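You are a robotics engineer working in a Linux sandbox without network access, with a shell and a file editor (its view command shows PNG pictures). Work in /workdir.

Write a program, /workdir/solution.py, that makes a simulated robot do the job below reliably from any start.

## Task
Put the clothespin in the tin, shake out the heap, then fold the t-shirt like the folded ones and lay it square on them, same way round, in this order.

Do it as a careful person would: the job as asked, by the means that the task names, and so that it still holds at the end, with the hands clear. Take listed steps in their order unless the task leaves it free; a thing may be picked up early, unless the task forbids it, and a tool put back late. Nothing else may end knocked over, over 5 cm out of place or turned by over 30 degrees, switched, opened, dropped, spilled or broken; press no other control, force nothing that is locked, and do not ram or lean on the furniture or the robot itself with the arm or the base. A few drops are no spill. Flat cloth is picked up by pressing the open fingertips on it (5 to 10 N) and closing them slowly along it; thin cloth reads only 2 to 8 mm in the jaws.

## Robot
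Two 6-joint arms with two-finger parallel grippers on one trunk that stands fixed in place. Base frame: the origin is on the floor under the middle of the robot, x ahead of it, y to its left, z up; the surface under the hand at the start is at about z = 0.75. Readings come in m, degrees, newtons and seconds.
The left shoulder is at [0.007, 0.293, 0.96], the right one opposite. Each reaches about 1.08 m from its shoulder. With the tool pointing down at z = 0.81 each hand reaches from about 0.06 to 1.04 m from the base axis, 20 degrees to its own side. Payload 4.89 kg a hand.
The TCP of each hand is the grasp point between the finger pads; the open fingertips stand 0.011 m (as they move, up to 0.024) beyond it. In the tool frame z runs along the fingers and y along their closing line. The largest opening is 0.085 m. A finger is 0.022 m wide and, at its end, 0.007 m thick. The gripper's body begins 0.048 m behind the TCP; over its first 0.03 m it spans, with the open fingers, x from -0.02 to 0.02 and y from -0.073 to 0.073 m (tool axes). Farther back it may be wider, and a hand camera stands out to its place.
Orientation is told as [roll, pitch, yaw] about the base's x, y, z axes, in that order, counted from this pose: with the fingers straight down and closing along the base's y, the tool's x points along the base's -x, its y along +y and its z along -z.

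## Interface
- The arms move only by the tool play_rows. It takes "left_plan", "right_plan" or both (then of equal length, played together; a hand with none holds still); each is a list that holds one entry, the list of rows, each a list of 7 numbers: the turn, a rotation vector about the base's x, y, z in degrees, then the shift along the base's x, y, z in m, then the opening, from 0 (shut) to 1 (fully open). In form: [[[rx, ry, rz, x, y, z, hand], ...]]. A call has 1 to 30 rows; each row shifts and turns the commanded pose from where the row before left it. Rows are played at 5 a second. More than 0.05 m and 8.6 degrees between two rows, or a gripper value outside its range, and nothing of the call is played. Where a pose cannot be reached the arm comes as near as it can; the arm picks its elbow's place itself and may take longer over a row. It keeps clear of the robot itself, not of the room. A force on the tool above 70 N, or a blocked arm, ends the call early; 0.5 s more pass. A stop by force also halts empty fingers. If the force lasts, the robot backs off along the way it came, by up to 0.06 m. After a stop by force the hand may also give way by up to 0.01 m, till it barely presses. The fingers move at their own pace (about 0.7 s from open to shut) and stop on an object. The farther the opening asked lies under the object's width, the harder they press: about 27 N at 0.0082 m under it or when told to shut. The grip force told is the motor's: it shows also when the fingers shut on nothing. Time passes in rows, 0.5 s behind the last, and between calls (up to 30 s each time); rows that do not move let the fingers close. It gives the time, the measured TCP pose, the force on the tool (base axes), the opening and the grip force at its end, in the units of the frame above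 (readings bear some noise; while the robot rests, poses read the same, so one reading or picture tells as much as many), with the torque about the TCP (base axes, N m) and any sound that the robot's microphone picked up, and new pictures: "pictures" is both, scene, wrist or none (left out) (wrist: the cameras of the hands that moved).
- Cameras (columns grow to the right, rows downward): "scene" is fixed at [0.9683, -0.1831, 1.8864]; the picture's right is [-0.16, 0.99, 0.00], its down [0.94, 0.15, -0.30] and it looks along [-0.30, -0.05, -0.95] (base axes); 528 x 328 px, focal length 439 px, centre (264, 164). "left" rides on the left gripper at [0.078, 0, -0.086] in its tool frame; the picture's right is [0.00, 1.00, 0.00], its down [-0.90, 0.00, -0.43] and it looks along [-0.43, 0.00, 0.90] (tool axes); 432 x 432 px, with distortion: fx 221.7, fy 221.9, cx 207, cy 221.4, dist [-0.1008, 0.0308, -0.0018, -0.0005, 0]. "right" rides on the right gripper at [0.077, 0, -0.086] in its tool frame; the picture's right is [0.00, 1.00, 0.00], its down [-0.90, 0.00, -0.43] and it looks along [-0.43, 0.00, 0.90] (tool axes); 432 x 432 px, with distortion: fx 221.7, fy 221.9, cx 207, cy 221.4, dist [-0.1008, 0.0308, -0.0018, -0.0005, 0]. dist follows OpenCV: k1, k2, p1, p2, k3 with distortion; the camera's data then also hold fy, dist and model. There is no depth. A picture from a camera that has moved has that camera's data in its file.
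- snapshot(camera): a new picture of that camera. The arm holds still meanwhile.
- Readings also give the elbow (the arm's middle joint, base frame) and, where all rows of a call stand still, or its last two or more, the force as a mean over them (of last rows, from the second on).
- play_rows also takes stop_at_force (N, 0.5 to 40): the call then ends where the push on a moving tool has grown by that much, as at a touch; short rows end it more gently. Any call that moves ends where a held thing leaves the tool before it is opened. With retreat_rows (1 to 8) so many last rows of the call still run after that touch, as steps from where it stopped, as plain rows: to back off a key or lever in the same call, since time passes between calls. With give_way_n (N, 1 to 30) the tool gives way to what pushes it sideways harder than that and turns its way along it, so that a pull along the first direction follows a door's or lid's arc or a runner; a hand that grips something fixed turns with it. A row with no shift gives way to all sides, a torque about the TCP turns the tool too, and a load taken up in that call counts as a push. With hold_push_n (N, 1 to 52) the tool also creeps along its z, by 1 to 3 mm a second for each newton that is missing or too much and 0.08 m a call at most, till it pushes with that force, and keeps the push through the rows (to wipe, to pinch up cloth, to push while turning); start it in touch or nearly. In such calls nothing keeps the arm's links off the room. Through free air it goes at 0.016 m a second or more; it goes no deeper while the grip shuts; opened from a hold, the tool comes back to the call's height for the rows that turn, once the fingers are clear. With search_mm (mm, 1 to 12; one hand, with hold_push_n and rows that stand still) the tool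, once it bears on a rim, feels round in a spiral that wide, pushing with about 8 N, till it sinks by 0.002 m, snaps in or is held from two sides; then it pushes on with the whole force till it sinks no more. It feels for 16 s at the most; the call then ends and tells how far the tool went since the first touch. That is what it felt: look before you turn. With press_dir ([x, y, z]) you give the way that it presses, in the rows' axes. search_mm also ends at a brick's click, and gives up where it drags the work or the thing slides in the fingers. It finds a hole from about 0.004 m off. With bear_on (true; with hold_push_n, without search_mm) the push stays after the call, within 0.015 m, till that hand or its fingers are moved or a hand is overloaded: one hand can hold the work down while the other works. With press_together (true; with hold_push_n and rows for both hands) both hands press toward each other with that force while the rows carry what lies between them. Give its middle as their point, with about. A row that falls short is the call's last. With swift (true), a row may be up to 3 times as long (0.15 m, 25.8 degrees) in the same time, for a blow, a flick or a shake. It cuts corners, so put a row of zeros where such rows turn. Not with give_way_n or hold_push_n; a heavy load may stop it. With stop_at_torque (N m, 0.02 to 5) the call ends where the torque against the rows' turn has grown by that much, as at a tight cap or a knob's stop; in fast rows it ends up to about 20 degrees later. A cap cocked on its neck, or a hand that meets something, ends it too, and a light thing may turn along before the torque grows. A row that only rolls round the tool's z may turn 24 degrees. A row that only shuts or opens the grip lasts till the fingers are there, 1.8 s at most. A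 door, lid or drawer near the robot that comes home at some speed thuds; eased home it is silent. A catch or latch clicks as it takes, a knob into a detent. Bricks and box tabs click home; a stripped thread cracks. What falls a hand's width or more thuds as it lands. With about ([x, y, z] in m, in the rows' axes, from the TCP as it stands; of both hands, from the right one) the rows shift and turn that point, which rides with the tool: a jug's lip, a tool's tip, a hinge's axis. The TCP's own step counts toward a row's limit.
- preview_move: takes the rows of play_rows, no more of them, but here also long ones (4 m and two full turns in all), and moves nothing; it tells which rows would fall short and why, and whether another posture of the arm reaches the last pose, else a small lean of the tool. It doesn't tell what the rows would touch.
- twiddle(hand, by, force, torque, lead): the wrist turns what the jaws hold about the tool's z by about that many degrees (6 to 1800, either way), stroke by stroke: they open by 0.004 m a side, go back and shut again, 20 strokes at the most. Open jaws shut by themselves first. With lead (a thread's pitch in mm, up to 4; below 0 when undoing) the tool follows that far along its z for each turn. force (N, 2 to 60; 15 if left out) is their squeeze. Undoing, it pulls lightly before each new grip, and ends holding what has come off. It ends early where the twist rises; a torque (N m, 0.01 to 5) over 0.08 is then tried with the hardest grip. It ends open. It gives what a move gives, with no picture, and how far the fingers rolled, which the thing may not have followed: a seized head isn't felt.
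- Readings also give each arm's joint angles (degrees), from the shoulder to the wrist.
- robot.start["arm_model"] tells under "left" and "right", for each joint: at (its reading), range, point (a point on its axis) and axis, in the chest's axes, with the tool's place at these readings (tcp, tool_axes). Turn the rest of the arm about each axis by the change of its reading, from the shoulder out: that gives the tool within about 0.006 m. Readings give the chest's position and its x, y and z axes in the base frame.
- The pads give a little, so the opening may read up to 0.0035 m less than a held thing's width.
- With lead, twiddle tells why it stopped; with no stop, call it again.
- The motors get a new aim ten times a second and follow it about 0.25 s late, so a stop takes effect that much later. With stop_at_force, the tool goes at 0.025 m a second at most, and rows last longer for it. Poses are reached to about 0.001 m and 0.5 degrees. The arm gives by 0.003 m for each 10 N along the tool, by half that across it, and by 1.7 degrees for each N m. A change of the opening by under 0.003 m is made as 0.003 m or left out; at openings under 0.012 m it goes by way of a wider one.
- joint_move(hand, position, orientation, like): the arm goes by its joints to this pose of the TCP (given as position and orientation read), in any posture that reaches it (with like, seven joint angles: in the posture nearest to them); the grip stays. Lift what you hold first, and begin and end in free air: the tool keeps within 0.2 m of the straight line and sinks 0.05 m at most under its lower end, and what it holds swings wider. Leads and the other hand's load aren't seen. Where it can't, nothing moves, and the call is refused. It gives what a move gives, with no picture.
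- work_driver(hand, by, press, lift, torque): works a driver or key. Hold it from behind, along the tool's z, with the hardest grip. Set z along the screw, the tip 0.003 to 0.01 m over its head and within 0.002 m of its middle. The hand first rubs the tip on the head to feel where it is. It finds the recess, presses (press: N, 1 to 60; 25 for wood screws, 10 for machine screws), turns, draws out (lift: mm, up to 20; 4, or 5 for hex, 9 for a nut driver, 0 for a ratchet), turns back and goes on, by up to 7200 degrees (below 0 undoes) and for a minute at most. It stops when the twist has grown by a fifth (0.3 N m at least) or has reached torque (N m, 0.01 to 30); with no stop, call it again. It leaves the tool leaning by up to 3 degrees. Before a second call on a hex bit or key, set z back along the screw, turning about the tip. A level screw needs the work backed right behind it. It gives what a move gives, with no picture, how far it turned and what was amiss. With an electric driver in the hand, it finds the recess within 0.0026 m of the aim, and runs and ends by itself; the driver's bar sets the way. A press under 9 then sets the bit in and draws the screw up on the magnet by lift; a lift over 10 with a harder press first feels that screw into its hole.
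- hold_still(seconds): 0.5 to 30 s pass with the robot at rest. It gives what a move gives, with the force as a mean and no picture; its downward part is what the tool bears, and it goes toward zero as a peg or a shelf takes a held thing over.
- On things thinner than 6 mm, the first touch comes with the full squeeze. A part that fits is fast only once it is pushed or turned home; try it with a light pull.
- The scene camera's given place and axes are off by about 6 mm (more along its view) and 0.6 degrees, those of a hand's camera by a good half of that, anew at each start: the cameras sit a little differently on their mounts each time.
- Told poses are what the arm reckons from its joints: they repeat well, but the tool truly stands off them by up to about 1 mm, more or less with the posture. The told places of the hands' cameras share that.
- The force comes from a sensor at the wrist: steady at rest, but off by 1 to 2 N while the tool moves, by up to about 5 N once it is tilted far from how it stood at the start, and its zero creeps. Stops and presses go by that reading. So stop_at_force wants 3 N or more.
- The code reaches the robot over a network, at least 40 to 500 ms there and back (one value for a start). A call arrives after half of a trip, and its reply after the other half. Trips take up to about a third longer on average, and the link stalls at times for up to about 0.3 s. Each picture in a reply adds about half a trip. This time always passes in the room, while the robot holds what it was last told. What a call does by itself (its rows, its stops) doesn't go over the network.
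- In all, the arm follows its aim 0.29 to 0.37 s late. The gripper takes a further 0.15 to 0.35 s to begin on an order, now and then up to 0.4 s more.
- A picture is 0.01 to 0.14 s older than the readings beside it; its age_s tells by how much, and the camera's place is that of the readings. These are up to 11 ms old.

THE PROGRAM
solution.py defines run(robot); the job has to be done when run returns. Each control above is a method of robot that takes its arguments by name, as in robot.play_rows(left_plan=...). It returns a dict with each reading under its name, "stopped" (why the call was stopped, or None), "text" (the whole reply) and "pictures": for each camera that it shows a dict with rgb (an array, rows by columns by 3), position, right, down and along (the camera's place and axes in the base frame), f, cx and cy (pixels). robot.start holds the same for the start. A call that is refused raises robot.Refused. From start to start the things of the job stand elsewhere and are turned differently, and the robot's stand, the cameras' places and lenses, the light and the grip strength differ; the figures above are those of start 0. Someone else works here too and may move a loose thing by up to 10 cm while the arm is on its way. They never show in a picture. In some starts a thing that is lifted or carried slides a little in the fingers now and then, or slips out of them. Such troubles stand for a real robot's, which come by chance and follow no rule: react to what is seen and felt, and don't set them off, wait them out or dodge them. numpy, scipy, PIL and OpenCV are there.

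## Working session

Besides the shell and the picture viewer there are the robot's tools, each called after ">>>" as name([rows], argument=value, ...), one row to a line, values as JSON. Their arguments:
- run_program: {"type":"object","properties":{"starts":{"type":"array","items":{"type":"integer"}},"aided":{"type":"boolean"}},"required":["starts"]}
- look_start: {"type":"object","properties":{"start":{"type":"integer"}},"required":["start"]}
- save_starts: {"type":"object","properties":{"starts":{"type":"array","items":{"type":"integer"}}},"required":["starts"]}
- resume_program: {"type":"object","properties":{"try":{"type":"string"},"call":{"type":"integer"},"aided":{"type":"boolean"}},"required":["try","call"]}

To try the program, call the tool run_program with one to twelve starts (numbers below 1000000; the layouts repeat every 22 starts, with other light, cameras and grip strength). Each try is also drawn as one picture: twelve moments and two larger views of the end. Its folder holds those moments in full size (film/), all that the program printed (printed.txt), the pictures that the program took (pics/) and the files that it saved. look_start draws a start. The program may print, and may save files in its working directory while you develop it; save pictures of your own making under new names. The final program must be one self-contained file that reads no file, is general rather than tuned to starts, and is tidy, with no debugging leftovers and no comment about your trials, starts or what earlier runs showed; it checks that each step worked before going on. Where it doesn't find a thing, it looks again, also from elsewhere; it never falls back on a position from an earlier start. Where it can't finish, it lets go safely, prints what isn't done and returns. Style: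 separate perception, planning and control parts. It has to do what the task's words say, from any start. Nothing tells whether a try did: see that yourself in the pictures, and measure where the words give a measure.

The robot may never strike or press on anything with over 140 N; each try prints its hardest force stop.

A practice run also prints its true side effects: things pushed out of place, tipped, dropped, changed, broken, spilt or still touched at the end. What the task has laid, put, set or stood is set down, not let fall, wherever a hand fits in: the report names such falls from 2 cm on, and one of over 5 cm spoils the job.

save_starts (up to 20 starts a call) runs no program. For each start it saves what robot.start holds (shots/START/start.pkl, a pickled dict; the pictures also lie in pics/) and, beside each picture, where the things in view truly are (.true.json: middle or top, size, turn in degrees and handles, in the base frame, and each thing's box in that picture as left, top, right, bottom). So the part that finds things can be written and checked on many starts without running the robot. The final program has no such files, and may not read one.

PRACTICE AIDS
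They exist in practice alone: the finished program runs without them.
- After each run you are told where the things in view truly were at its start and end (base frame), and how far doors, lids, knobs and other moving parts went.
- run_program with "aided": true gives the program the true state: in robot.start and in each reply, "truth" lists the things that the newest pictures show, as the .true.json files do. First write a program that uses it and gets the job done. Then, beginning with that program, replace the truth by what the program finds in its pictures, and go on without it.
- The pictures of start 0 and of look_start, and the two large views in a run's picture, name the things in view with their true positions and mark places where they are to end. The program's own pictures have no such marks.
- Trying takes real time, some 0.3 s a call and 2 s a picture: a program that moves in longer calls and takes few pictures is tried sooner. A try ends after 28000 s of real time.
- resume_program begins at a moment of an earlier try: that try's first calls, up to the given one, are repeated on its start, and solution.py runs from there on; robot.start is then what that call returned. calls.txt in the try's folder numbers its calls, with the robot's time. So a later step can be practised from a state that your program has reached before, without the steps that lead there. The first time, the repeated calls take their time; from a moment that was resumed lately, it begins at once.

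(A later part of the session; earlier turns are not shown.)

```bash
cd /workdir; sed -n 520,1080p work/sol.py
```

```text
    """The poses, leant outward or inward as little as brings them in reach; None if none does."""
    poses = np.array(poses, float)
    postures = Postures(hand, poses)
    short = ~postures.fits
    if short.any():
        outward = poses[short, :2] - arm_base(hand)
        radius = np.linalg.norm(outward, axis=1, keepdims=True)
        utmost = outward / radius * np.where(radius > 0.55, 72, -45)
        utmost[postures.at_trunk[short]] = (-40, 0)
        shares = np.linspace(0, 1, 37)[:, None, None]
        trials = np.repeat(poses[None, short], len(shares), 0)
        trials[..., LEAN] += shares * (utmost - trials[..., LEAN])
        fits = Postures(hand, trials.reshape(-1, 7)).fits.reshape(len(shares), -1)
        if not fits.any(0).all():
            return None
        poses[short] = trials[fits.argmax(0), np.arange(short.sum())]
    return poses if (abs(np.diff(Postures(hand, poses).roll)) < 180).all() else None


def nudged(hand, poses):
    """The poses eased into reach, or as they are if that cannot be done."""
    within = eased(hand, poses)
    return np.array(poses) if within is None else within


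def straight(start, end, count):
    return start + (end - start) * np.linspace(0, 1, count + 1)[1:, None]


def rest_pose(hand, clear_of=None):
    """A place to wait, out of the way of work at the given spot."""
    y = 0.4 if clear_of is None else np.clip(SIDE[hand] * clear_of[1] + 0.55, 0.3, 0.9)
    return pose((0.52, SIDE[hand] * y), 0.3)


def plan_leg(now, goals):
    """Routes up, across and down to the goals, or None if the arms would be in each other's way."""
    routes = {}
    for hand, end in goals.items():
        start = now[hand]
        near = distance(start[:2], end[:2]) < 0.04
        first, last = (start, end) if near else (raised(start), raised(end))
        routes[hand] = eased(hand, np.vstack([start, first, straight(first, last, 16), end]))
        if routes[hand] is None:
            return None
    room = clearances(*(Postures(hand, routes.get(hand, now[hand][None])) for hand in SIDE))
    if room.min() < min(0.01, room[0] - 0.004, room[-1] - 0.004):
        return None
    return {hand: route[1:] for hand, route in routes.items()}


def plan_travel(now, goals):
    """Yields ways to the goals as lists of legs; a hand steps aside first where that is needed."""
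    def stations(hand):
        aside = [rest_pose(hand, (0, SIDE[hand] * y)) for y in (-0.15, 0.25)]
        drawn = moved(raised(now[hand]), (0, 0.25 * SIDE[hand]))
        return [goals[hand], drawn, moved(drawn, up=0.15), *aside]

    queue = [(now, [])]
    for start, legs in queue:
        last = plan_leg(start, goals)
        if last:
            yield legs + [last]
        for hand in SIDE if len(legs) < 3 else ():
            if not legs or hand not in legs[-1]:
                for station in stations(hand):
                    leg = plan_leg(start, {hand: station})
                    if leg:
                        queue.append(({**start, hand: leg[hand][-1]}, legs + [leg]))


def thinned(start, routes):
    """The routes without the poses that a swift row can skip."""
    last, keep = dict(start), []
    count = len(next(iter(routes.values())))
    for index in range(count):
        ahead = [abs(route[min(index + 1, count - 1)] - last[hand])
                 for hand, route in routes.items()]
        needed = index in (0, count - 2, count - 1) or any(
            np.linalg.norm(change[:3]) > 0.1 or np.linalg.norm(change[3:6]) > 20
            for change in ahead)
        if needed and any(abs(routes[hand][index] - last[hand]).max() > 1e-3 for hand in routes):
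            keep.append(index)
            last = {hand: route[index] for hand, route in routes.items()}
    return {hand: route[keep or [-1]] for hand, route in routes.items()}


def plan_look(target, height):
    """A hand and a pose whose camera looks at the target from as nearly above as it reaches."""
    options = []
    for hand in SIDE:
        outward = toward(heading(target - arm_base(hand)))
        shifts = np.arange(-0.3, 0.45, 0.02)
        poses = np.array([pose(target - shift * outward, height, 0, outward * np.degrees(
            np.arctan2(shift, height)) - [7, 0]) for shift in shifts])
        poses[:, :3] += tool_frames(poses)[1].apply([0, 0, tip_lead(OPEN)] - CAMERA)
        cost = abs(shifts) + 0.1 * distance(target, arm_base(hand))
        options += [(c, hand, p) for c, p, fits in zip(cost, poses, Postures(hand, poses).fits)
                    if fits]
    return min(options, key=lambda option: option[0])[1:] if options else None


def strain(hand, spots):
    """How awkward the spots are for a hand: too far, or too near a shoulder or the trunk."""
    own, other = distance(spots, arm_base(hand)), distance(spots, arm_base(OTHER[hand]))
    excesses = ((own - 0.9) / 0.1, (0.36 - own) / 0.06, (0.3 - other) / 0.06,
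                (0.26 - spots[..., 0]) / 0.05)
    return sum(np.maximum(excess, 0) ** 3 for excess in excesses)


def pair_strain(axes, first, second):
    """The strain on two hands that work at the first and the second spots (s, v) together."""
    return np.minimum(*(np.max([strain(hand, axes.at(*spot)) for spot in first], 0)
                        + np.max([strain(OTHER[hand], axes.at(*spot)) for spot in second], 0)
                        for hand in SIDE))


def cheapest(floorplan, costs):
    """Yields the sites of a {angle: cost at each spot} table, the cheapest first."""
    angles, costs = list(costs), np.array(list(costs.values()))
    while np.isfinite(costs.min()):
        turn, *spot = np.unravel_index(costs.argmin(), costs.shape)
        site = Axes(floorplan.xy[tuple(spot)], angles[turn])
        costs[turn][distance(floorplan.xy, site.origin) < 0.02] = np.inf
        yield site


def choose_sites(floorplan, half_outline, pairs, ahead):
    """Where to lay the hem: the outline on free table, and each pair of spots easy to reach."""
    outline = half_outline + [(s, -v) for s, v in reversed(half_outline)]
    return cheapest(floorplan, {
        ahead + turn: floorplan.overlap(outline, ahead + turn) / 0.0005 + (turn / 20) ** 2
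        + sum(weight * pair_strain(Axes(floorplan.xy, ahead + turn), first, second)
              for weight, first, second in pairs)
        for turn in range(-30, 31, 5)})


# A grip: the inner finger stands at the point, which lies `depth` inside the cloth's edge; the
# outer one starts beyond the edge, in the way of the heading, or turned from it by one of turns.
Grip = namedtuple("Grip", "point heading depth turns thickness", defaults=((0,), 0.0))
# A route: where the fingertips take the pinched cloth. Its yaws are headings of the grip, and
# `keeps` tells for each pose how much of the grip's turn is added to them. The lean that the
# hand has at the pinch falls off by the share `fade` from pose to pose.
Route = namedtuple("Route", "poses keeps fade", defaults=(1 / 6,))
Move = namedtuple("Move", "grip hover touch shut carry leave")

PINCH_LEANS = (0, 10, -10, 20, -20, 28, -28, 35, -35, 42, -42, 48, -48)


def waiting_pose(hand, move):
    """Where a hand waits while the other one makes the move."""
    return rest_pose(hand, max([move.hover, *move.carry], key=lambda p: SIDE[hand] * p[1]))


def leaving(end, angle, grip):
    """The fingers open while they draw on at the angle, so that the pinch falls flat."""
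    return [moved(end, s * toward(angle), up, grip.depth + 0.003) for s, up in
            ((0.003, 0.002), (0.006, 0.003), (0.01, 0.004), (0.03, 0.035), (0.03, 0.1))]


def way_back(move, index):
    """From this pose of the carry, the cloth is laid back where it was taken from."""
    end = moved(move.shut, 0.015 * toward(move.grip.heading), 0.008)
    return [*move.carry[:index][::-1], end, *leaving(end, move.grip.heading, move.grip)]


def pinch_options(hand, grip, route):
    """The ways in which a hand can pinch at the grip and follow the route, with their costs."""
    choices = sorted(((turn / 25) ** 2 + (lean / 25) ** 2 + 2 * (1 - slant), turn, lean, flip, slant)
                     for turn in grip.turns for lean in PINCH_LEANS for flip in (90, -90)
                     for slant in ((1, 0) if route.poses[:, LEAN].any() else (1,)))
    gap = grip.depth + 0.016
    for cost, turn, lean, flip, slant in choices:
        outward = grip.heading + turn
        yaw = unwound(hand, grip.point, outward + flip)
        height = grip.thickness + 0.011 * abs(np.sin(np.radians(lean)))
        shut = pose(grip.point, height, yaw, lean * toward(outward + 90), 0)
        touch = moved(shut, toward(outward) * gap / 2, gap=gap)
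        if not Postures(hand, np.array([touch, shut])).fits.all():
            continue
        carry = route.poses.copy()
        carry[:, YAW] += yaw - outward + turn * route.keeps
        carry[:, LEAN] *= slant
        shares = np.maximum(1 - route.fade * np.arange(1, len(carry) + 1), 0)
        carry[:, LEAN] += np.outer(shares, shut[LEAN])
        leave = leaving(carry[-1], heading(carry[-1] - carry[-2]), grip)
        poses = eased(hand, [moved(touch, up=0.08), touch, shut, *carry, *leave])
        if poses is not None:
            move = Move(grip, poses[0], touch, shut, poses[3:-len(leave)], poses[-len(leave):])
            cost += (distance(move.carry[:, LEAN], carry[:, LEAN]).max() / 50) ** 2
            yield cost, move, Postures(hand, poses)


def plan_pinches(tasks, orders=None, count=8, room=0.005):
    """Shares out one or two (grip, route) tasks; yields (cost, {hand: move}), the best first."""
    def shared(order):
        bias = sum(0.3 * distance(task[0].point, arm_base(h)) for h, task in zip(order, tasks))
        options = [list(itertools.islice(pinch_options(hand, *task), 30))
                   for hand, task in zip(order, tasks)]
        for choice in sorted(itertools.product(*options), key=lambda c: sum(o[0] for o in c)):
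            costs, moves, postures = zip(*choice)
            if len(moves) == 1 or clearances(*postures).min() > room:
                yield bias + sum(costs), dict(zip(order, moves))

    orders = orders or itertools.permutations(SIDE, len(tasks))
    return itertools.islice(heapq.merge(*map(shared, orders), key=lambda plan: plan[0]), count)


def fold_route(grip, crease, landing):
    """An arc that takes the grip over to its mirror image; the crease's s points to the grip.

    The arc's top is flat and low, so that the sleeves cannot swing out under the cloth.
    """
    radius, along = crease.local(grip.point)
    shares = np.linspace(0, 1, 7)[1:]
    poses = [pose(crease.at(radius * np.cos(np.pi * t), along),
                  0.004 + (landing - 0.004) * t + min(0.75 * radius * np.sin(np.pi * t), 0.068),
                  grip.heading, 30 * t * toward(crease.angle), 0) for t in shares]
    return Route(np.array(poses), 1 - 2 * shares)


def lay_route(grip, site, v, outward, profile, slack=0.0):
    """Up from the grip, then along the site through the profile's (s, height, lean)."""
    yaw = grip.heading + wrap(outward - grip.heading)
    poses = [pose(site.at(s, v), height, yaw, lean * toward(site.angle), 0)
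             for s, height, lean in profile]
    poses[0][:2] = site.at(profile[0][0], v - np.sign(v) * slack / 2)
    lift = pose(grip.point, 0.06, grip.heading, gap=0)
    rise = straight(lift, poses[0], 4)[:3]
    rise[:, 2] += (poses[0][2] - lift[2]) * np.array([0.2, 0.25, 0.2])
    return Route(np.vstack([lift, rise, poses]), np.r_[1, 0.75, 0.5, 0.25, np.zeros(len(poses))])


HANG = 4    # the pose of a lay route at which the cloth hangs free

# The shirt is laid out twice. Hung from the sleeves and drawn forward, it shows its hem;
# hung from the hem and drawn back, it lies flat. Outlines and spots are (s, v) from the hem.
SLEEVE_SPAN = 0.38
SLEEVE_PROFILE = [(0.0, 0.43, 0), (-0.1, 0.33, 0), (-0.09, 0.26, 0), (0.07, 0.07, 0),
                  (0.22, 0.02, 0)]
SLEEVE_OUTLINE = [(-0.08, 0.17), (0.1, 0.17), (0.16, 0.238), (0.24, 0.238)]
SLEEVE_SPOTS = [(1, [(-0.1, 0.2), (0.22, 0.2)], [(-0.1, -0.2), (0.22, -0.2)])]
FLAT_OUTLINE = [(-0.015, 0.09), (-0.005, 0.165), (0.23, 0.165), (0.29, 0.225), (0.34, 0.22),
                (0.42, 0.15)]
FLAT_SPOTS = [(1, [(0.03, 0.145), (0.4, 0.145)], [(0.03, -0.145), (0.4, -0.145)]),
              (0.3, [(0.03, 0.135)], [(0.31, 0.195), (0.31, -0.01)]),
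              (0.3, [(0.03, -0.135)], [(0.31, -0.195), (0.31, 0.01)]),
              (2, [(0.39, 0.07), (-0.025, 0.07)], [(0.39, -0.07), (-0.025, -0.07)])]


def hem_profile(far):
    return [(0.3, 0.46, 0), (far, 0.42, 0), (0.33, 0.31, 0), (0.19, 0.17, 5), (0.1, 0.075, 15),
            (0.03, 0.014, 25)]


def corner_grip(points, corner, floorplan):
    """A grip at a corner of the cloth, turned so that the outer finger keeps clear of things."""
    outward, depth = corner_heading(points, corner), 0.036
    point = corner - depth * toward(outward)
    turns = np.array([0, 15, -15, 30, -30, 45, -45, 60, -60])
    fingers = [point + (depth + 0.022) * toward(outward + turn) for turn in turns]
    room = np.array([distance(floorplan.things, spot).min(initial=0.025) for spot in fingers])
    return Grip(point, outward, depth, turns[room > room.max() - 0.003][:7], 0.002)


def plan_hang_by_ends(points, ends, floorplan):
    """Two ends of the cloth go up, and it is drawn out on the free part of the table."""
    grips = [corner_grip(points, end, floorplan) for end in sorted(ends, key=lambda end: -end[1])]
    slack = max(0.02, SLEEVE_SPAN - 0.04 - distance(grips[0].point, grips[1].point))
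    sites = choose_sites(floorplan, SLEEVE_OUTLINE, SLEEVE_SPOTS, 0)
    for site, count in zip(sites, (16, 8, 4, 4, 2, 2, 2, 2)):
        tasks = [(grip, lay_route(grip, site, side * SLEEVE_SPAN / 2, site.angle + side * 90,
                                  SLEEVE_PROFILE, slack)) for grip, side in zip(grips, (1, -1))]
        yield from plan_pinches(tasks, [("left", "right")], count)


def plan_tug(points, floorplan):
    """One hand pulls an end toward the free table, so that the other hand can get at it."""
    goal = next(choose_sites(floorplan, SLEEVE_OUTLINE, SLEEVE_SPOTS, 0)).at(0.05)
    for end in sorted(far_ends(points), key=lambda end: distance(end, goal)):
        grip = corner_grip(points, end, floorplan)
        way = toward(heading(goal - grip.point))
        poses = [pose(grip.point + s * way, 0.02, grip.heading, gap=0) for s in (0.02, 0.14, 0.27)]
        for hand in sorted(SIDE, key=lambda hand: strain(hand, grip.point)):
            yield from plan_pinches([(grip, Route(np.array(poses), np.ones(3)))], [(hand,)], 4)


def plan_take_off(points, pile, top, floorplan):
    """One hand lifts the shirt off the pile by a corner and draws it out on the free table."""
    goal = next(choose_sites(floorplan, SLEEVE_OUTLINE, SLEEVE_SPOTS, 0)).at(0.08)
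    way = toward(heading(goal - pile.centre))
    for turn in (45, -45, 0, 135, -135, 90, -90, 180):
        grip = corner_grip(points, outermost(points, pile.angle + turn), floorplan)
        beyond = pile.beyond(grip.point)
        if not -0.005 < beyond < 0.06:
            grip = grip._replace(thickness=0.004 + top * (beyond < 0))
            stations = ((grip.point, 0.12), (grip.point, 0.42), (goal - 0.05 * way, 0.42),
                        (goal - 0.05 * way, 0.3), (goal + 0.12 * way, 0.03))
            poses = [pose(spot, height, grip.heading, gap=0) for spot, height in stations]
            yield from plan_pinches([(grip, Route(np.array(poses), np.ones(5)))], count=3)


def suits_folding(site):
    """Whether both hands could do the cross fold there, with some room to spare."""
    strip = Box(site.at(0.215), site.angle, 0.43, 0.175)
    return any(plan_cross_fold(strip.points(), strip, 0.235, 0.015))


def hands_for_side_folds(site):
    """How many hands could work on the left and on the right side fold there, added up."""
    plans = (plan_side_fold(np.array([site.at(s, side * v) for s, v in FLAT_OUTLINE]), site, side,
                            0.08) for side in (1, -1))
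    return sum(len(next(plan, (0, {}))[1]) for plan in plans)


def plan_hang_by_hem(hem, corners, face_up, floorplan):
    """The hem goes up by its corners, and the shirt is laid flat on its face."""
    grips = [Grip(corner + Axes(np.zeros(2), hem.angle).at(0.03, -side * 0.016), hem.angle + 180,
                  0.03, tuple(-side * turn for turn in (0, 15, 30, 45)))
             for corner, side in zip(corners, (1, -1))]
    half = distance(grips[0].point, grips[1].point) / 2
    sides = (-1, 1) if face_up else (1, -1)
    for ahead in (0, 180):
        order = [("left" if side * toward(ahead)[0] > 0 else "right") for side in sides]
        sites = itertools.islice(choose_sites(floorplan, FLAT_OUTLINE, FLAT_SPOTS, ahead), 100)
        sites = itertools.islice(filter(suits_folding, sites), 8)
        for site in sorted(sites, key=hands_for_side_folds, reverse=True):
            for far in (0.47, 0.44, 0.41, 0.38):
                outward = site.angle + (0 if face_up else 180)
                tasks = [(grip, lay_route(grip, site, side * half, outward, hem_profile(far), 0.02))
                         for grip, side in zip(grips, sides)]
                yield from plan_pinches(tasks, [order], 3)


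def plan_side_fold(points, body, side, half_width):
    """What lies beyond the half width on this side of the body's axes is turned in."""
    crease = Axes(body.at(0, side * half_width), body.angle + side * 90)
    flap = points[crease.local(points)[0] > 0.012]
    corner, cuff = (outermost(flap, crease.angle + side * turn) for turn in (60, -15))
    inward, up = -toward(crease.angle), toward(body.angle)
    grips = [Grip(corner + 0.027 * inward + 0.022 * up, crease.angle, 0.027,
                  tuple(side * turn for turn in (0, 15, 30, 45, -15))),
             Grip(cuff + 0.029 * inward, crease.angle, 0.029, (0, 15, -15, 30, -30))]
    if distance(corner, cuff) < 0.1 or crease.local(corner)[0] < 0.04:
        grips = grips[1:]
    tasks = [(grip, fold_route(grip, crease, 0.016)) for grip in grips]
    if len(tasks) > 1:
        yield from plan_pinches(tasks)
    yield from plan_pinches(tasks[:1])


def plan_cross_fold(points, strip, length, room=0.0):
    """The shoulders go over onto the hem, so that the chest lies on top at this length."""
    crease = Axes(strip.axes.at(strip.length / 2 - length - 0.008), strip.angle)
    s, v = strip.axes.local(points)
    edges = edges_across(s, v, [strip.length / 2 - 0.045])[::-1, 0]

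    def task(side, edge):
        across = side * (min(side * edge, strip.width / 2) - 0.022)
        top = s[abs(v - across) < 0.006].max()
        grip = Grip(strip.axes.at(top - 0.028, across), strip.angle, 0.028,
                    tuple(side * turn for turn in (0, 15, 30, 45, 60)), 0.002)
        return grip, fold_route(grip, crease, 0.022)

    return plan_pinches(list(map(task, (1, -1), edges)), count=12, room=room)


def plan_twist(packet, goal):
    """A hand and the poses in which its open fingertips turn the packet round to the goal."""
    turn = 1.04 * wrap(goal.angle - packet.angle)
    options = []
    for hand, flip, by in itertools.product(SIDE, (90, -90), (turn, turn - np.sign(turn) * 374)):
        yaw = unwound(hand, packet.centre, packet.angle + flip)
        start, end = pose(packet.centre, 0, yaw, gap=0.08), pose(goal.centre, 0, yaw + by, gap=0.08)
        poses = np.vstack([start, straight(start, end, 6)])
        poses[1:, :2] = np.vstack([straight(start, end, 4), end, end])[:, :2]
        postures = Postures(hand, poses)
        if postures.fits.all() and (abs(np.diff(postures.roll)) < 180).all():
            cost = (abs(by) / 90 + abs(postures.roll).max() / 200
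                    + 2 * distance(goal.centre, arm_base(hand)))
            options.append((cost, hand, poses))
    if not options:
        raise Trouble("no hand can turn the folded shirt")
    return min(options, key=lambda option: option[0])[1:]


# The packet is peeled up by its fold and brushed down on the pile: (s, height, lean) of the grips.
PEEL_PROFILE = [(0.0, 0.04, 5), (0.02, 0.1, 8), (0.07, 0.18, 8), (0.1, 0.27, 8)]
STACK_PROFILE = [(0.19, 0.228, 8), (0.19, 0.2, 8), (0.12, 0.15, 8), (0.045, 0.07, 10),
                 (0, 0.02, 25)]


def plan_stacking(packet, level, pile, top, room=0.0):
    """The hands lift the packet by the corners of its fold and lay it on the pile, collar first."""
    depth = 0.035
    source = Axes(packet.axes.at(depth - packet.length / 2), packet.angle)
    target = Axes(pile.axes.at(depth - 0.007 - packet.length / 2),
                  packet.angle + wrap(pile.angle - packet.angle))

    def task(side):
        v = side * (packet.width / 2 - 0.025)
        grip = Grip(source.at(0, v), source.angle + 180, depth,
                    (0, -20 * side), level + 0.004)
        up, down = ([pose(axes.at(s, v), base + height, axes.angle + 180,
                          lean * toward(axes.angle), 0) for s, height, lean in profile]
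                    for axes, base, profile in ((source, level, PEEL_PROFILE),
                                                (target, top, STACK_PROFILE)))
        poses = np.vstack([up, straight(up[-1], down[0], 3), down[1:]])
        return grip, Route(poses, np.ones(len(poses)), 0)

    return plan_pinches([task(1), task(-1)], [("left", "right")], 12, room)


def choose_stacking(floorplan, packet, pile, top, room):
    """Where the packet and the pile should lie side by side, so that both hands reach them."""
    def suits(source, level, target, turns):
        return all(any(all(distance(move.carry[:, LEAN], 0).max() < 45 for move in moves.values())
                       for _, moves in plan_stacking(
                           source, level, target._replace(angle=target.angle + turn), top, room))
                   for turn in turns)

    side = np.sign(pile.axes.local(packet.centre)[1])
    ring = [0.14 * toward(angle) for angle in range(0, 360, 30)]
    cost = (floorplan.overlap(ring, 0) / 0.0005 + (distance(floorplan.xy, packet.centre) / 0.1) ** 2
            + 3 * pair_strain(Axes(floorplan.xy, pile.angle), [(-0.12, 0.07), (0, 0.07)],
                              [(-0.12, -0.07), (0, -0.07)]))
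    aside = side * pile.axes.local(floorplan.xy)[1]
    for shift, angle in itertools.product(np.arange(0, 0.45, 0.04), (pile.angle, 0)):
        drawn = pile._replace(centre=Axes(pile.centre, angle).at(0, side * shift))
        costs = {pile.angle: np.where(aside > max(shift + 0.24, 0.28), cost, np.inf)}
        turns = (6, -6) if shift else (0,)    # a pile that is pushed also turns a little
        sites = itertools.islice(cheapest(floorplan, costs), 12 * suits(drawn, top, drawn, turns))
        for site in sites:
            turned = packet._replace(centre=site.origin, angle=site.angle)
            if suits(turned, 0, drawn, turns):
                return turned, drawn
    raise Trouble("there is no place where both hands reach the shirt and the pile")


def plan_push(pile, goal):
    """A hand and the poses in which its open fingers push the pile's side till it is at the goal."""
    face = goal.angle + 90 * np.sign(goal.axes.local(2 * goal.centre - pile.centre)[1])
    way, flank = toward(face), pile.width / 2 + 0.01
    hands = sorted(SIDE, key=lambda hand: distance(pile.centre + goal.centre, 2 * arm_base(hand)))
    for hand, lean, flip in itertools.product(hands, (25, 15), (0, 180)):
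        start = pose(pile.centre - (flank + 0.025) * way, 0.01,
                     unwound(hand, pile.centre, face + flip), lean * way)
        end = moved(start, goal.centre - pile.centre + 0.025 * way)
        poses = eased(hand, [moved(start, -0.02 * way, 0.1), start, *straight(start, end, 4),
                             moved(end, -0.025 * way), moved(end, -0.04 * way, 0.1)])
        if poses is not None:
            return hand, poses
    raise Trouble("no hand can push the pile")


def plan_peg(peg, tin):
    """A hand, its pose round the peg, and its pose with the peg lying along the tin."""
    options = []
    for hand, flip, lean in itertools.product(SIDE, (0, 180), (0, 10, -10, 20, -20, 30, -30)):
        yaw = unwound(hand, peg.centre, peg.angle + flip)
        turn = wrap(tin.angle - yaw, 180)
        for twist in (turn, turn - np.sign(turn) * 180):
            take = pose(peg.centre, 0.003 + 0.011 * abs(np.sin(np.radians(lean))), yaw,
                        lean * toward(yaw), 0.044)
            put = pose(tin.centre, take[2] - TABLE + 0.006, yaw + twist,
                       lean * toward(yaw + twist), 0)
            path = np.vstack([take, straight(moved(take, up=0.06), moved(put, up=0.06), 4), put])
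            postures = Postures(hand, path)
            if postures.fits.all() and (abs(np.diff(postures.roll)) < 180).all():
                cost = abs(lean) / 10 + abs(twist) / 90 + distance(tin.centre, arm_base(hand))
                options.append((cost + abs(yaw) / 200, hand, take, put))
    if not options:
        raise Trouble("no hand reaches both the clothespin and the tin")
    return min(options, key=lambda option: option[0])[1:]


# ------------------------------------------------------------------------------------- control

GIVE = 0.00043    # how far a hand that presses on the table gives for each newton
FLAP = [(0.07, 0), (0.07, 0), (-0.07, 0), (-0.07, 0)] * 3 + [(0, 0)] * 5
BOUNCE = [(0, -0.09), (0, -0.09), (0, 0), (0, 0)] * 2


class Arms:
    """Plays routes on the robot and keeps track of where the hands were sent."""

    def __init__(self, robot):
        self.robot = robot
        self.reply = robot.start
        self.sent = {hand: self.measured(hand, self.opening(hand)) for hand in SIDE}

    def opening(self, hand):
        return min(self.reply[hand + "_opening"], OPEN)

    def force(self, hand):
        return np.array(self.reply[hand + "_force"])

    def measured(self, hand, gap):
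        turn = Rotation.from_euler("xyz", self.reply[hand + "_orientation"], degrees=True)
        along = turn.apply([0, 0, -1])
        lean = toward(heading(along)) * np.degrees(np.arccos(np.clip(-along[2], -1, 1)))
        level = Rotation.from_rotvec([-lean[1], lean[0], 0], degrees=True) * turn
        tip = self.reply[hand + "_position"] + along * tip_lead(gap)
        yaw = unwound(hand, tip[:2], heading(level.apply([1, 0, 0])))
        return np.r_[tip, yaw, lean, gap]

    def view(self, hand):
        picture = self.robot.snapshot(camera=hand)["pictures"][hand]
        return View(picture, self.opening(hand))

    def rows(self, routes, step, turn):
        """Each hand's poses from where it was sent, cut into steps, and the rows between them."""
        paths = {hand: [self.sent[hand]] for hand in routes}
        for stage in zip(*routes.values()):
            changes = [abs(end - paths[hand][-1]) for hand, end in zip(routes, stage)]
            angle = max(np.linalg.norm(change[3:6]) for change in changes)
            shift = max(np.linalg.norm(change[:3]) + 0.2 * change[GAP] for change in changes)
            count = max(1, int(np.ceil(max(angle / turn, (shift + 0.0004 * angle) / step))))
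            for hand, end in zip(routes, stage):
                paths[hand].extend(straight(paths[hand][-1], end, count))
        rows = {}
        for hand, path in paths.items():
            path = np.array(path)
            tcp, turns = tool_frames(path)
            rows[hand] = np.c_[(turns[1:] * turns[:-1].inv()).as_rotvec(degrees=True),
                               np.diff(tcp, axis=0), np.clip(path[1:, GAP] / OPEN, 0, 1)]
        return paths, rows

    def previews_well(self, routes):
        """Whether the robot's own preview finds every pose of the routes in reach."""
        rows = self.rows(routes, 1.0, 150)[1]
        plans = {hand + "_plan": [hand_rows[:30].tolist()] for hand, hand_rows in rows.items()}
        return "fall short" not in self.robot.preview_move(**plans)["text"]

    def first_in_reach(self, plans):
        """The moves of the first plan that previews well, or None."""
        for _, moves in plans:
            routes = {hand: [rest_pose(hand), move.hover, move.shut, *move.carry, *move.leave[-2:]]
                      for hand, move in moves.items()}
            for hand, route in list(routes.items()):
                away = waiting_pose(OTHER[hand], moves[hand])
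                routes.setdefault(OTHER[hand], [rest_pose(OTHER[hand])] + [away] * len(route[1:]))
            if self.previews_well(routes):
                return moves
        return None

    def follow(self, routes, step=0.045, turn=8.0, **options):
        """Takes the hands through their poses together; tells whether they got to the end."""
        paths, rows = self.rows(routes, step, turn)
        if step > 0.05:
            options["swift"] = True
        for first in range(0, max(map(len, rows.values())), 30):
            plans = {hand + "_plan": [r[first:first + 30].tolist()] for hand, r in rows.items()}
            self.reply = self.robot.play_rows(**plans, pictures="none", **options)
            arrived = not self.reply["stopped"]
            for hand, path in paths.items():
                aim = path[min(first + 30, len(path) - 1)]
                now = self.measured(hand, aim[GAP])
                arrived &= distance(now[:3], aim[:3]) < 0.015
                pressing = arrived and self.force(hand)[2] > 2.5
                self.sent[hand] = aim if pressing else now
```

```bash
cd /workdir; sed -n 1080,1620p work/sol.py
```

```text
                self.sent[hand] = aim if pressing else now
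            if not arrived:
                return False
        return True

    def progress(self, routes):
        """The index of the poses that the hands are nearest to."""
        return sum(distance(np.array(route)[:, :3], self.sent[hand][:3])
                   for hand, route in routes.items()).argmin()

    def draw(self, routes, step=0.045):
        """Follows the routes to their ends, even if something slips from the fingers on the way."""
        for _ in range(4):
            if self.follow(routes, step):
                return
            if "left the tool" not in (self.reply["stopped"] or ""):
                break
            index = self.progress(routes)
            routes = {hand: route[index:] for hand, route in routes.items()}
        raise Trouble("the hands were held up")

    def travel(self, goals):
        """Takes both empty hands through free air to their goals."""
        for _ in range(3):
            for legs in itertools.islice(plan_travel(self.sent, goals), 12):
                now, routes = dict(self.sent), {hand: [] for hand in SIDE}
                for leg in legs:
                    leg = thinned(now, leg)
                    count = max(map(len, leg.values()))
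                    for hand in SIDE:
                        routes[hand].extend(leg.get(hand, [now[hand]] * count))
                        now[hand] = routes[hand][-1]
                if self.previews_well(routes):
                    if self.follow(routes, 0.12, 22):
                        return
                    break
        raise Trouble("the hands cannot get there")

    def approach(self, hand, goal):
        self.travel({hand: goal, OTHER[hand]: rest_pose(OTHER[hand], goal)})

    def look(self, target, height):
        plan = plan_look(target, height)
        if not plan:
            raise Trouble("no camera gets a view of the spot")
        hand, goal = plan
        self.travel({hand: goal, OTHER[hand]: rest_pose(OTHER[hand], target)})
        return self.view(hand)

    def feel_height(self, spot):
        """Touches down on the spot and gives its height over the table."""
        poses = np.array([pose(spot, height) for height in (0.11, 0)])
        hand = min(SIDE, key=lambda hand: (eased(hand, poses) is None,
                                           distance(spot, arm_base(hand))))
        above, below = nudged(hand, poses)
        self.approach(hand, above)
        self.follow({hand: [below]}, stop_at_force=4)
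        height = self.measured(hand, OPEN)[2] - TABLE
        self.draw({hand: [above]})
        return height

    def slide(self, hand, poses):
        """Presses the open fingertips on the cloth and takes it along through the poses."""
        self.approach(hand, moved(poses[0], up=0.08))
        self.draw({hand: [moved(poses[0], up=up) for up in (0.02, 0.008, 0.002)]})
        up = 0.002 + np.clip((self.force(hand)[2] - 10) * GIVE, -0.006, 0.015)
        self.draw({hand: moved(poses, up=up)})
        self.draw({hand: [moved(self.sent[hand], up=0.08)]})

    def push(self, hand, poses):
        """Comes down with care at the second pose, then goes through the others."""
        self.approach(hand, poses[0])
        if not self.follow({hand: poses[1:2]}, stop_at_force=6):
            raise Trouble("there is no room for the fingers beside the pile")
        self.draw({hand: poses[2:]}, 0.025)

    def holds(self, hand):
        return self.sent[hand][GAP] == 0 and self.opening(hand) > 0.0009

    def pinch(self, moves, least=0.0012):
        """Presses the open fingertips on the cloth, sweeps the outer one in; tells if they hold."""
        goals = {hand: move.hover for hand, move in moves.items()}
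        for hand, move in moves.items():
            goals.setdefault(OTHER[hand], waiting_pose(OTHER[hand], move))
        self.travel(goals)
        if not all(shows_edge(self.view(hand), move.grip) for hand, move in moves.items()):
            return False
        empty = dict(moves)
        for attempt in range(3):
            inward = {hand: -0.004 * attempt * toward(move.grip.heading)
                      for hand, move in empty.items()}
            self.draw({hand: [moved(move.touch, inward[hand], up) for up in (0.015, 0.005, 0)]
                       for hand, move in empty.items()})
            routes = {}
            for hand, move in empty.items():
                up = np.clip((self.force(hand)[2] - 6.5 - 2 * attempt) * GIVE, -0.003, 0.01)
                routes[hand] = straight(moved(move.touch, inward[hand], up),
                                        moved(move.shut, inward[hand], up + 0.001), 3)
            self.draw(routes)
            empty = {hand: move for hand, move in empty.items()
                     if self.opening(hand) < (0.0012 if attempt else least)}
            if not empty:
                return True
            self.draw({hand: [moved(move.touch, inward[hand], up) for up in (0.008, 0.02)]
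                       for hand, move in empty.items()})
        self.let_go()
        return False

    def carry(self, routes, step=0.04):
        if not self.follow(routes, step) or not all(map(self.holds, routes)):
            raise Trouble("the load slipped or the hands were held up")

    def lay(self, moves, step, last_return):
        """Carries the pinched cloth and lets go of it; tells whether it went all the way.

        If it slips no later than at the pose of the last return, it is laid back instead.
        """
        routes = {hand: move.carry for hand, move in moves.items()}
        if not self.follow(routes, step):
            index = self.progress(routes)
            if index <= last_return and not all(map(self.holds, moves)):
                self.draw({hand: way_back(move, index) for hand, move in moves.items()}, step)
                return False
            self.draw({hand: route[index:] for hand, route in routes.items()}, step)
        self.draw({hand: move.leave for hand, move in moves.items()})
        return True

    def pull_taut(self):
        """Parts the hands till the cloth between them pulls, then eases off; gives the span."""
        way = toward(heading(self.sent["left"] - self.sent["right"]))
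        more = (0.52 - distance(self.sent["left"][:2], self.sent["right"][:2])) / 2
        self.follow({hand: [moved(self.sent[hand], SIDE[hand] * more * way)] for hand in SIDE},
                    stop_at_force=3)
        self.draw({hand: [moved(self.sent[hand], -SIDE[hand] * 0.01 * way)] for hand in SIDE})
        return distance(self.sent["left"][:2], self.sent["right"][:2])

    def shake(self, strokes):
        """Shakes the hanging cloth; the strokes are (forward, upward) from where the hands are."""
        way = toward(heading(self.sent["left"] - self.sent["right"]) - 90)
        self.follow({hand: nudged(hand, [moved(self.sent[hand], s * way, up) for s, up in strokes])
                     for hand in SIDE}, 0.145, 22)

    def let_go(self):
        """Sets down whatever the hands hold and lifts them clear."""
        full = list(filter(self.holds, SIDE))
        if full:
            self.follow({hand: [moved(self.sent[hand], up=TABLE + 0.015 - self.sent[hand][2])]
                         for hand in full}, stop_at_force=6)
        self.follow({hand: [moved(self.sent[hand], up=0.003, gap=0.04)] * 2
                     + [raised(self.sent[hand], 0.04)] for hand in SIDE})


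# ----------------------------------------------------------------------------------------- job

class Job:
    LOOKOUTS = [(0.6, 0.0), (0.6, -0.45), (0.6, 0.45), (0.4, -0.3), (0.4, 0.6), (0.85, -0.3),
                (0.85, 0.3), (0.7, -0.75), (0.7, 0.75), (0.4, 0.1)]

    def __init__(self, robot):
        self.arms = Arms(robot)
        self.views = [View(picture, self.arms.opening(camera) if camera in SIDE else None)
                      for camera, picture in robot.start["pictures"].items()]
        self.pile = self.pile_home = self.pile_top = self.floorplan = None
        self.shirt_at = self.collar = None
        self.hangs = []

    def locate(self, name, finder, height, near=None, colour=None):
        """Finds a thing and measures it from above; gives what was found and that view."""
        def middle(found):
            return found.centre if isinstance(found, Box) else found.mean(0)

        def sightings():
            if near is not None:
                yield near
            recent = self.views[:-7:-1]
            lookouts = ([self.look(np.array(spot), 0.55)] for spot in self.LOOKOUTS)
            for views in itertools.chain([recent], lookouts):
                for view in views:
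                    found = finder(view, view.middle(), 0.7)
                    if found is not None:
                        yield middle(found)
                for view in views if colour else ():
                    yield from (spot for spot in glimpses(view, *colour)
                                if all(distance(spot, other) > 0.1 for other in tried))

        tried = []
        for spot in sightings():
            tried.append(spot)
            for rise in (0, 0.1):
                if not plan_look(spot, height + rise):
                    break
                view = self.look(spot, height + rise)
                found = finder(view, spot, 0.42)
                if found is not None and (rise or distance(middle(found), spot) < 0.08):
                    return found, view
                spot = spot if found is None else middle(found)
        raise Trouble(name + " is nowhere to be seen")

    def look(self, spot, height):
        self.views.append(self.arms.look(spot, height))
        return self.views[-1]

    def see_peg(self, near=None):
        return self.locate("the clothespin", find_peg, 0.33, near)[0]

    def see_tin(self, near=None):
        return self.locate("the tin", find_tin, 0.33, near, (Chart.tin, 0.003))

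    def see_pile(self, near=None):
        return self.locate("the pile", find_pile, 0.38, near, (Chart.pile, 0.012))[0]

    def see_shirt(self, height=0.52, level=0.002):
        points, view = self.locate("the t-shirt", functools.partial(find_shirt, height=level),
                                   height, self.shirt_at, (Chart.shirt, 0.01))
        self.shirt_at = points.mean(0)
        return points, view

    def attempt(self, step, tries):
        """Repeats a step till it gives a result; after trouble the hands let go first."""
        reason = "it does not work out"
        for _ in range(tries):
            try:
                result = step()
                if result:
                    return result
            except (Trouble, ValueError, self.arms.robot.Refused) as trouble:
                print("trouble:", trouble)
                reason = trouble
                self.arms.let_go()
        raise Trouble(reason)

    def pick_peg(self, tin):
        """Grips the clothespin; gives the hand, its pose there and its pose in the tin."""
        arms, peg = self.arms, self.see_peg()
        for _ in range(4):
            hand, take, put = plan_peg(peg, tin)
            arms.approach(hand, moved(take, up=0.09, gap=OPEN))
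            expected, peg = peg, find_peg(arms.view(hand), peg.centre, 0.2)
            if peg is None:
                peg = self.see_peg(expected.centre)
            elif distance(peg.centre, expected.centre) < 0.015:
                break
        else:
            raise Trouble("the clothespin does not stay in its place")
        take[:2] = peg.centre
        if tin.beyond(peg.centre) < 0.04:    # the fingers open only below the tin's rim
            arms.follow({hand: [moved(take, up=up, gap=0) for up in (0.08, 0.055)]})
            arms.follow({hand: [moved(take, up=0.02, gap=0)]}, stop_at_force=3)
            arms.follow({hand: [moved(arms.sent[hand], up=0.002, gap=take[GAP])] * 3})
        else:
            arms.follow({hand: [moved(take, up=0.022)]})
        arms.follow({hand: [take]}, stop_at_force=6)
        higher = max(arms.sent[hand][2] - take[2], 0)
        take, put = moved(take, up=higher, gap=0), moved(put, up=higher)
        arms.follow({hand: [take]})
        if not 0.01 < arms.opening(hand) < 0.025:
            raise Trouble("the fingers missed the clothespin")
        return hand, take, put

    def put_peg_in_tin(self):
        """Carries the clothespin just over the tin's rim, so that it could not fall far."""
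        arms = self.arms
        tin, view = self.see_tin()
        if shows_peg_in(view, tin) and not shows_peg_on_rim(view, tin):
            return True
        hand, take, put = self.pick_peg(tin)
        lifted = moved(take, up=0.052)
        arms.carry({hand: [lifted, moved(put, up=0.046)]})
        if not shows_tin_at(arms.view(hand), tin):
            arms.carry({hand: nudged(hand, [moved(put, up=0.25)])})
            tin = find_tin(arms.view(hand), tin.centre, 0.25)
            if tin is None:
                arms.carry({hand: [lifted]})
                raise Trouble("the tin is no longer where it was")
            put[:2] = tin.centre
            put[YAW] += wrap(tin.angle - put[YAW], 180)
            arms.carry({hand: [moved(put, up=0.046)]})
        arms.follow({hand: [moved(put, up=-0.002)]}, stop_at_force=5)
        arms.follow({hand: [moved(arms.sent[hand], gap=0.032)]})
        arms.follow({hand: [moved(put, up=0.08, gap=0.032)]})
        tin, view = self.see_tin(tin.centre)
        return shows_peg_in(view, tin)

    def survey(self):
        """Measures the pile and maps the free table between it and the heap."""
        first = len(self.views)
        self.pile = self.see_pile()
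        self.pile_top = self.arms.feel_height(self.pile.centre)
        print("pile", self.pile, self.pile_top)
        self.see_shirt(0.45)
        between = self.shirt_at + np.outer((0.6, 0.3), self.pile.centre - self.shirt_at)
        for spot in (*between + (0.2, 0), between.mean(0)):
            self.look(spot, 0.5)
        self.floorplan = Floorplan(self.views[first:], between.mean(0))
        return True

    def hang_and_lay(self, moves, strokes):
        """Lifts the pinched cloth, shakes it out and draws it down on the table."""
        arms = self.arms
        arms.draw({hand: move.carry[:HANG + 1] for hand, move in moves.items()}, 0.04)
        left, right = (moves[hand].carry[-1, :2] for hand in SIDE)
        taut = 0
        if all(map(arms.holds, SIDE)):
            taut = arms.pull_taut() - distance(left, right)
        if all(map(arms.holds, SIDE)):
            arms.shake(strokes)

        def parted(hand, poses, wider):
            shift = np.multiply.outer(toward(heading(left - right)), SIDE[hand] * wider / 2)
            return nudged(hand, poses + np.pad(shift.T, ((0, 0), (0, 5))))

        lays = {hand: move.carry[HANG + 1:] for hand, move in moves.items()}
        wider = np.full(len(lays["left"]), taut if all(map(arms.holds, SIDE)) else -0.1)
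        wider[-1] = min(wider[-1], 0.03)
        self.shirt_at = np.mean([lay[[-3, -1], :2] for lay in lays.values()], (0, 1))
        arms.draw({hand: parted(hand, lay, wider) for hand, lay in lays.items()}, 0.048)
        arms.draw({hand: parted(hand, move.leave, wider[-1:]) for hand, move in moves.items()})

    def move_cloth(self, plans):
        """Makes the first of the moves that is in reach; tells whether the cloth came along."""
        moves = self.arms.first_in_reach(plans)
        if not moves:
            raise Trouble("the hands do not reach the cloth")
        return self.arms.pinch(moves) and self.arms.lay(moves, 0.035, 2)

    def open_out(self):
        """Gives the shirt's box and points if it lies flat on its face; else works toward that."""
        points, view = self.see_shirt(level=self.level() + 0.002)
        if (self.pile.beyond(points) < 0).mean() > 0.1:
            self.move_cloth(plan_take_off(points, self.pile, self.pile_top, self.floorplan))
            return None
        found = find_hem(points)
        print("area", area(points), "hem", found and found[0])
        if found and (self.hangs[-1:] != ["hem"] or area(points) > 0.112):
            hem, *corners = found
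            body = fit_box(points, hem.angle, (0.08, 0.52))
            face_up = area(points) > 0.112 and find_print(view, points) is not None
            again = self.hangs.count("hem")
            print("body", body, area(points) / body.length / body.width, face_up)
            if not face_up and lies_flat(points, body, max(0.99 - 0.01 * again, 0.95)):
                return body, points
            kind, strokes = "hem", FLAP + BOUNCE if again % 2 else BOUNCE
            plans = plan_hang_by_hem(hem, corners, face_up, self.floorplan)
        else:
            ends, again = far_ends(points), self.hangs.count("ends")
            if again >= 2:
                ends[again % 2] = third_end(points, ends)
            kind, strokes = "ends", FLAP
            plans = plan_hang_by_ends(points, ends, self.floorplan)
        moves = self.arms.first_in_reach(plans)
        if not moves:
            self.move_cloth(plan_tug(points, self.floorplan))
        elif self.arms.pinch(moves, 0.0018):
            self.hangs.append(kind)
            self.hang_and_lay(moves, strokes)
        return None

    def fold_side(self, body, points, side):
        """Turns in one side with its sleeve; gives the points that the shirt covers then."""
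        half_width = self.pile.width / 2 - 0.007
        for tolerance in (0.014, 0.014, 0.018, 0.022):
            self.move_cloth(plan_side_fold(points, body.axes, side, half_width))
            points, _ = self.see_shirt(level=0.008)
            bulge = np.percentile(side * body.axes.local(points)[1], 99.7) - half_width
            print("bulge", bulge)
            if bulge < tolerance:
                return points
        raise Trouble("a side does not stay folded")

    def fold_across(self, body, points):
        for _ in range(3):
            strip = fit_box(points, body.angle)
            print("strip", strip, area(points) / strip.length / strip.width)
            if abs(strip.width + 0.01 - self.pile.width) > 0.032 or strip.length < body.length - 0.04:
                raise Trouble("the sides are not folded straight")
            if self.move_cloth(plan_cross_fold(points, strip, self.pile.length + 0.004)):
                self.shirt_at, self.collar = strip.axes.at(-0.12), strip.angle + 180
                return
            points, _ = self.see_shirt(level=0.008)
        raise Trouble("the fingers do not keep hold of the shoulders")

    def fold(self):
        body, points = self.attempt(self.open_out, 8)
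        self.hangs = []
        for side in (1, -1):
            points = self.fold_side(body, points, side)
        self.fold_across(body, points)

    def level(self):
        """The height of what the shirt lies on."""
        return self.pile_top if self.pile.beyond(self.shirt_at) < 0 else 0.0

    def see_packet(self):
        """The box of the folded shirt and its untidiness; it has to lie chest up, fit to lift."""
        points, view = self.see_shirt(0.4, self.level() + 0.018)
        chest = find_print(view, points)
        if chest is not None:
            packet = fit_packet(points, chest, self.collar)
            flaw = untidiness(points, packet, self.pile)
            print("packet", packet, area(points) / packet.length / packet.width,
                  np.percentile(packet.beyond(points), 99.9), flaw)
            if flaw < 1.7:
                return packet, flaw
        raise Trouble("the t-shirt is not folded neatly")

    def shift_pile(self, goal):
        """Pushes the pile to the goal, with the shirt if that lies on it, and finds it again."""
        self.pile_home = self.pile_home or self.pile
        loaded, offset = self.level() > 0, self.pile.centre - self.shirt_at
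        self.arms.push(*plan_push(self.pile, goal))
        if loaded:
            self.shirt_at = goal.centre
            self.see_shirt(0.4, self.pile_top + 0.018)
            self.pile = self.pile._replace(centre=self.shirt_at + offset)
        else:
            self.pile = self.see_pile(goal.centre)

    def restore_pile(self):
        """Pushes the pile back if it was drawn nearer; tells whether it is in its place."""
        def away():
            return self.pile_home and distance(self.pile.centre, self.pile_home.centre) > 0.028

        if away():
            self.shift_pile(self.pile_home)
        return not away()

    def line_up(self):
        """Turns the packet and draws the pile nearer till both hands can stack; gives the moves."""
        for room in (0.008, 0.008, 0.016, 0.024, 0.024):
            packet, _ = self.see_packet()
            pile = self.pile = self.see_pile(self.pile.centre)
            print("pile", pile)
            if abs(wrap(packet.angle - pile.angle)) < 15:
                moves = self.arms.first_in_reach(plan_stacking(packet, 0, pile, self.pile_top))
                if moves:
                    return moves
            turned, drawn = choose_stacking(self.floorplan, packet, pile, self.pile_top, room)
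            if misfit(packet, turned) > 0.015:
                self.shirt_at, self.collar = turned.centre, turned.angle
                self.arms.slide(*plan_twist(packet, turned))
            if misfit(pile, drawn) > 0.015:
                self.shift_pile(drawn)
        raise Trouble("the hands do not reach both the t-shirt and the pile")

    def transfer(self, moves):
        """Lifts the packet onto the pile; tells whether it got there."""
        arrived = self.arms.pinch(moves, 0.003) and self.arms.lay(moves, 0.03, len(PEEL_PROFILE) + 1)
        if arrived:
            self.shirt_at = self.pile.centre
        return arrived

    def stack(self):
        """Lays the packet on the pile, and lifts it again if it is neat but does not lie square."""
        if not self.level() and not self.transfer(self.line_up()):
            raise Trouble("the fingers do not keep hold of the folded t-shirt")
        for lifts_left in (2, 1, 0):
            packet, flaw = self.see_packet()
            print("misfit", misfit(packet, self.pile))
            if flaw > 1.05 or not self.level():
                break
            if misfit(packet, self.pile) < (0.023 if lifts_left else 0.026):
                return True
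            plans = plan_stacking(packet, self.pile_top, self.pile, self.pile_top)
            moves = lifts_left and self.arms.first_in_reach(plans)
            if moves:
                self.transfer(moves)
        raise Trouble("the t-shirt does not lie neatly on the pile")

    def fold_and_stack(self):
        self.restore_pile()
        self.fold()
        return self.attempt(self.stack, 3)

    def withdraw(self):
        self.arms.travel({hand: rest_pose(hand) for hand in SIDE})
        return True


def run(robot):
    job = Job(robot)

    def done(name, step, tries):
        try:
            return job.attempt(step, tries)
        except (Trouble, robot.Refused) as trouble:
            print(f"Not done: {name} ({trouble}).")
            return False

    shirt = "shaking out, folding and stacking the t-shirt"
    if not done("putting the clothespin in the tin", job.put_peg_in_tin, 6):
        print(f"Not done: {shirt}.")
    elif done(shirt, job.survey, 3):
        done(shirt, job.fold_and_stack, 3)
        done("pushing the pile back to its place", job.restore_pile, 3)
    done("taking the hands clear", job.withdraw, 2)
```

```bash
cd /workdir; cat work/pegchk.py; cat work/wrap_sol.py; cat work/harness.py; cat work/ed.py; cat work/qq.sh; cat work/lg.sh
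```

```text
import sys,glob,re,pickle,json,time; sys.path.insert(0,'/workdir/work')
from geo import *; import sol, sol_v6 as old
from sol import *
np.set_printoptions(suppress=True,precision=3)
for s,n in ((234,22),(226,22),(225,23),(236,21),(241,21)):
    fs=[f for f in sorted(glob.glob(f'/workdir/runs/051_start{s}/pics/*.png')) if int(f.split('/')[-1][:3])>=n][:4]
    for f in fs:
        v=View(load_pic(f),0.085); tin=find_tin(v,v.middle(),0.4); t=time.time(); p=find_peg(v,v.middle(),0.42)
        print(s,f[-13:],p and (p.centre,round(p.angle),round(p.length,3),round(p.width,3)),tin and shows_peg_in(v,tin),'%.2f'%(time.time()-t))
# regression: every peg-stage picture of earlier runs
n=bad=0
for d in sorted(glob.glob('/workdir/runs/04[0189]_start*')):
    L=[l for l in open(d+'/log.txt') if 'snapshot' in l and l.startswith('#') or l.startswith('  * pile')]
    k=[i for i,l in enumerate(L) if l.startswith('  * pile')]
    if not k: continue
    fs=sorted(glob.glob(d+'/pics/*.png'))[:3+k[0]]
    for f in fs:
        v=View(load_pic(f),None if 'scene' in f else 0.085)
        a,b=old.find_peg(v,v.middle(),0.42),find_peg(v,v.middle(),0.42); tin=find_tin(v,v.middle(),0.42); n+=1
        ia,ib=tin and old.shows_peg_in(v,tin),tin and shows_peg_in(v,tin)
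        same=(a is None and b is None) or (a and b and distance(a.centre,b.centre)<0.004)
        if (not same and not (ib and a is None and tin.beyond(b.centre)<0)) or ia!=ib: bad+=1; print(f[14:],a and a.centre,b and (b.centre,round(b.length,3)),tin and tin.centre,ia,ib)
print(n,bad)
import sys; sys.path.insert(0,'/workdir/work')
import harness, sol
def run(robot): harness.launch(robot, sol.run)
import sys, time, os, traceback, builtins, re, shutil
import numpy as np
import sol
np.set_printoptions(suppress=True,precision=3,linewidth=200)
def log(*a):
    with open('log.txt','a') as f: builtins.print(*a,file=f)
def start_no():
    m=re.search(r'start(\d+)',os.getcwd()); return int(m.group(1)) if m else -1
CAP=[300]
class Cap(BaseException): pass
class Proxy:
    def __init__(s,r): s._r=r; s._n=0; s.start=r.start; s.Refused=r.Refused; s._t0=time.time(); s.truth={}; s._seen={}
    def __getattr__(s,name):
        f=getattr(s._r,name)
        def call(**kw):
            t=time.time(); s._n+=1
            if s._n>CAP[0]: raise Cap()
            who='<'.join(fr.name for fr in traceback.extract_stack()[::-1][1:5] if fr.name not in('follow','<genexpr>','<lambda>','attempt','sightings'))
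            try: r=f(**kw)
            except s.Refused as e: log('#%d REFUSED'%s._n,who,e); raise
            if name=='play_rows':
                hs=[h for h in('left','right') if h+'_plan' in kw]
                log('#%d %.1f w%.0f n%d'%(s._n,r['t'],time.time()-t,len(kw[hs[0]+'_plan'][0])),who,*['%s %s %s F%s o%.4f'%(h[0].upper(),np.round(r[h+'_position'],3).tolist(),np.round(r[h+'_orientation']).astype(int).tolist(),r[h+'_force'],r[h+'_opening']) for h in hs],'STOP '+r['stopped'] if r['stopped'] else '')
                for l in r['text'].split('\n'):
                    if (':' not in l[:28] or 'reach' in l or l.startswith('sound')) and 'allow a turn' not in l and l.strip(): log('      >',l[:230])
            elif name=='preview_move': log('#%d preview w%.1f'%(s._n,time.time()-t),r['text'][:600].replace('\n',' | '))
            else: log('#%d'%s._n,name,kw,who)
            for x in r.get('truth') or []:
                k=x['name']
                if k=='folded t-shirt' and x['centre'][2]<0.77: k='lower'
                s.truth[k]=x
                if k=='blue t-shirt': d=(x['own_corners'],'neck',x['neck'],'open',x['lies_open'],'top',x['top_z'],'box',x['corners'])
                elif k in('clothespin','tin','folded t-shirt','lower'): d=(x['centre'],x['yaw'])
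                else: continue
                if s._seen.get(k)!=d: s._seen[k]=d; log('      T',k,*d)
            return r
        return call
def launch(robot,fn):
    shutil.copy('/workdir/work/sol.py','sol_copy.txt'); sol.print=lambda *a: log('  *',*a)
    p=Proxy(robot); log(time.ctime())
    try:
        for k,v in eval(open('/workdir/work/variants.txt').read()).get(start_no(),{}).items(): setattr(sol,k,v); log('  * set',k,v)
    except FileNotFoundError: pass
    try: fn(p)
    except Cap: log('  * CAPPED')
    except Exception: log(traceback.format_exc())
    log('END',time.ctime(),'wall %.0f'%(time.time()-p._t0))
class Ed:
    def __init__(s,p='/workdir/work/sol.py'): s.p=p; s.s=open(p).read()
    def rep(s,a,b,n=1):
        assert s.s.count(a)>=1 and (n==0 or s.s.count(a)==n),(a,s.s.count(a))
        s.s=s.s.replace(a,b)
    def between(s,a,b,new):
        assert s.s.count(a)==1,(a,s.s.count(a))
        i=s.s.index(a); j=s.s.index(b,i) if b else len(s.s); s.s=s.s[:i]+new+s.s[j:]
    def save(s): open(s.p,'w').write(s.s)
#!/bin/bash
/workdir/work/q.sh "$@" | grep -v "stopped in row\|draw<slide" | sed 's/centre=//; s/angle=//; s/length=//; s/width=//; s/origin=//; s/Box//; s/Axes//; s/[()]//g; s/  \* //' | cut -c1-150
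#!/bin/bash
# lg.sh run first last [T pattern]
awk -v a=$2 -v b=$3 '/^#[0-9]+/{n=substr($1,2)+0} n>=a&&n<=b' /workdir/runs/$1*/log.txt | grep -v 'preview w[0-9.]* every row' | sed 's/np.float64//g; s/array//g; s/\(\.[0-9][0-9][0-9][0-9]\)[0-9]*/\1/g; s/, /,/g; s/ w[0-9]* n/ n/' | awk -v p="${4:-NONE}" '!/^      T/ || $0 ~ p' | cut -c1-${W:-230}
```

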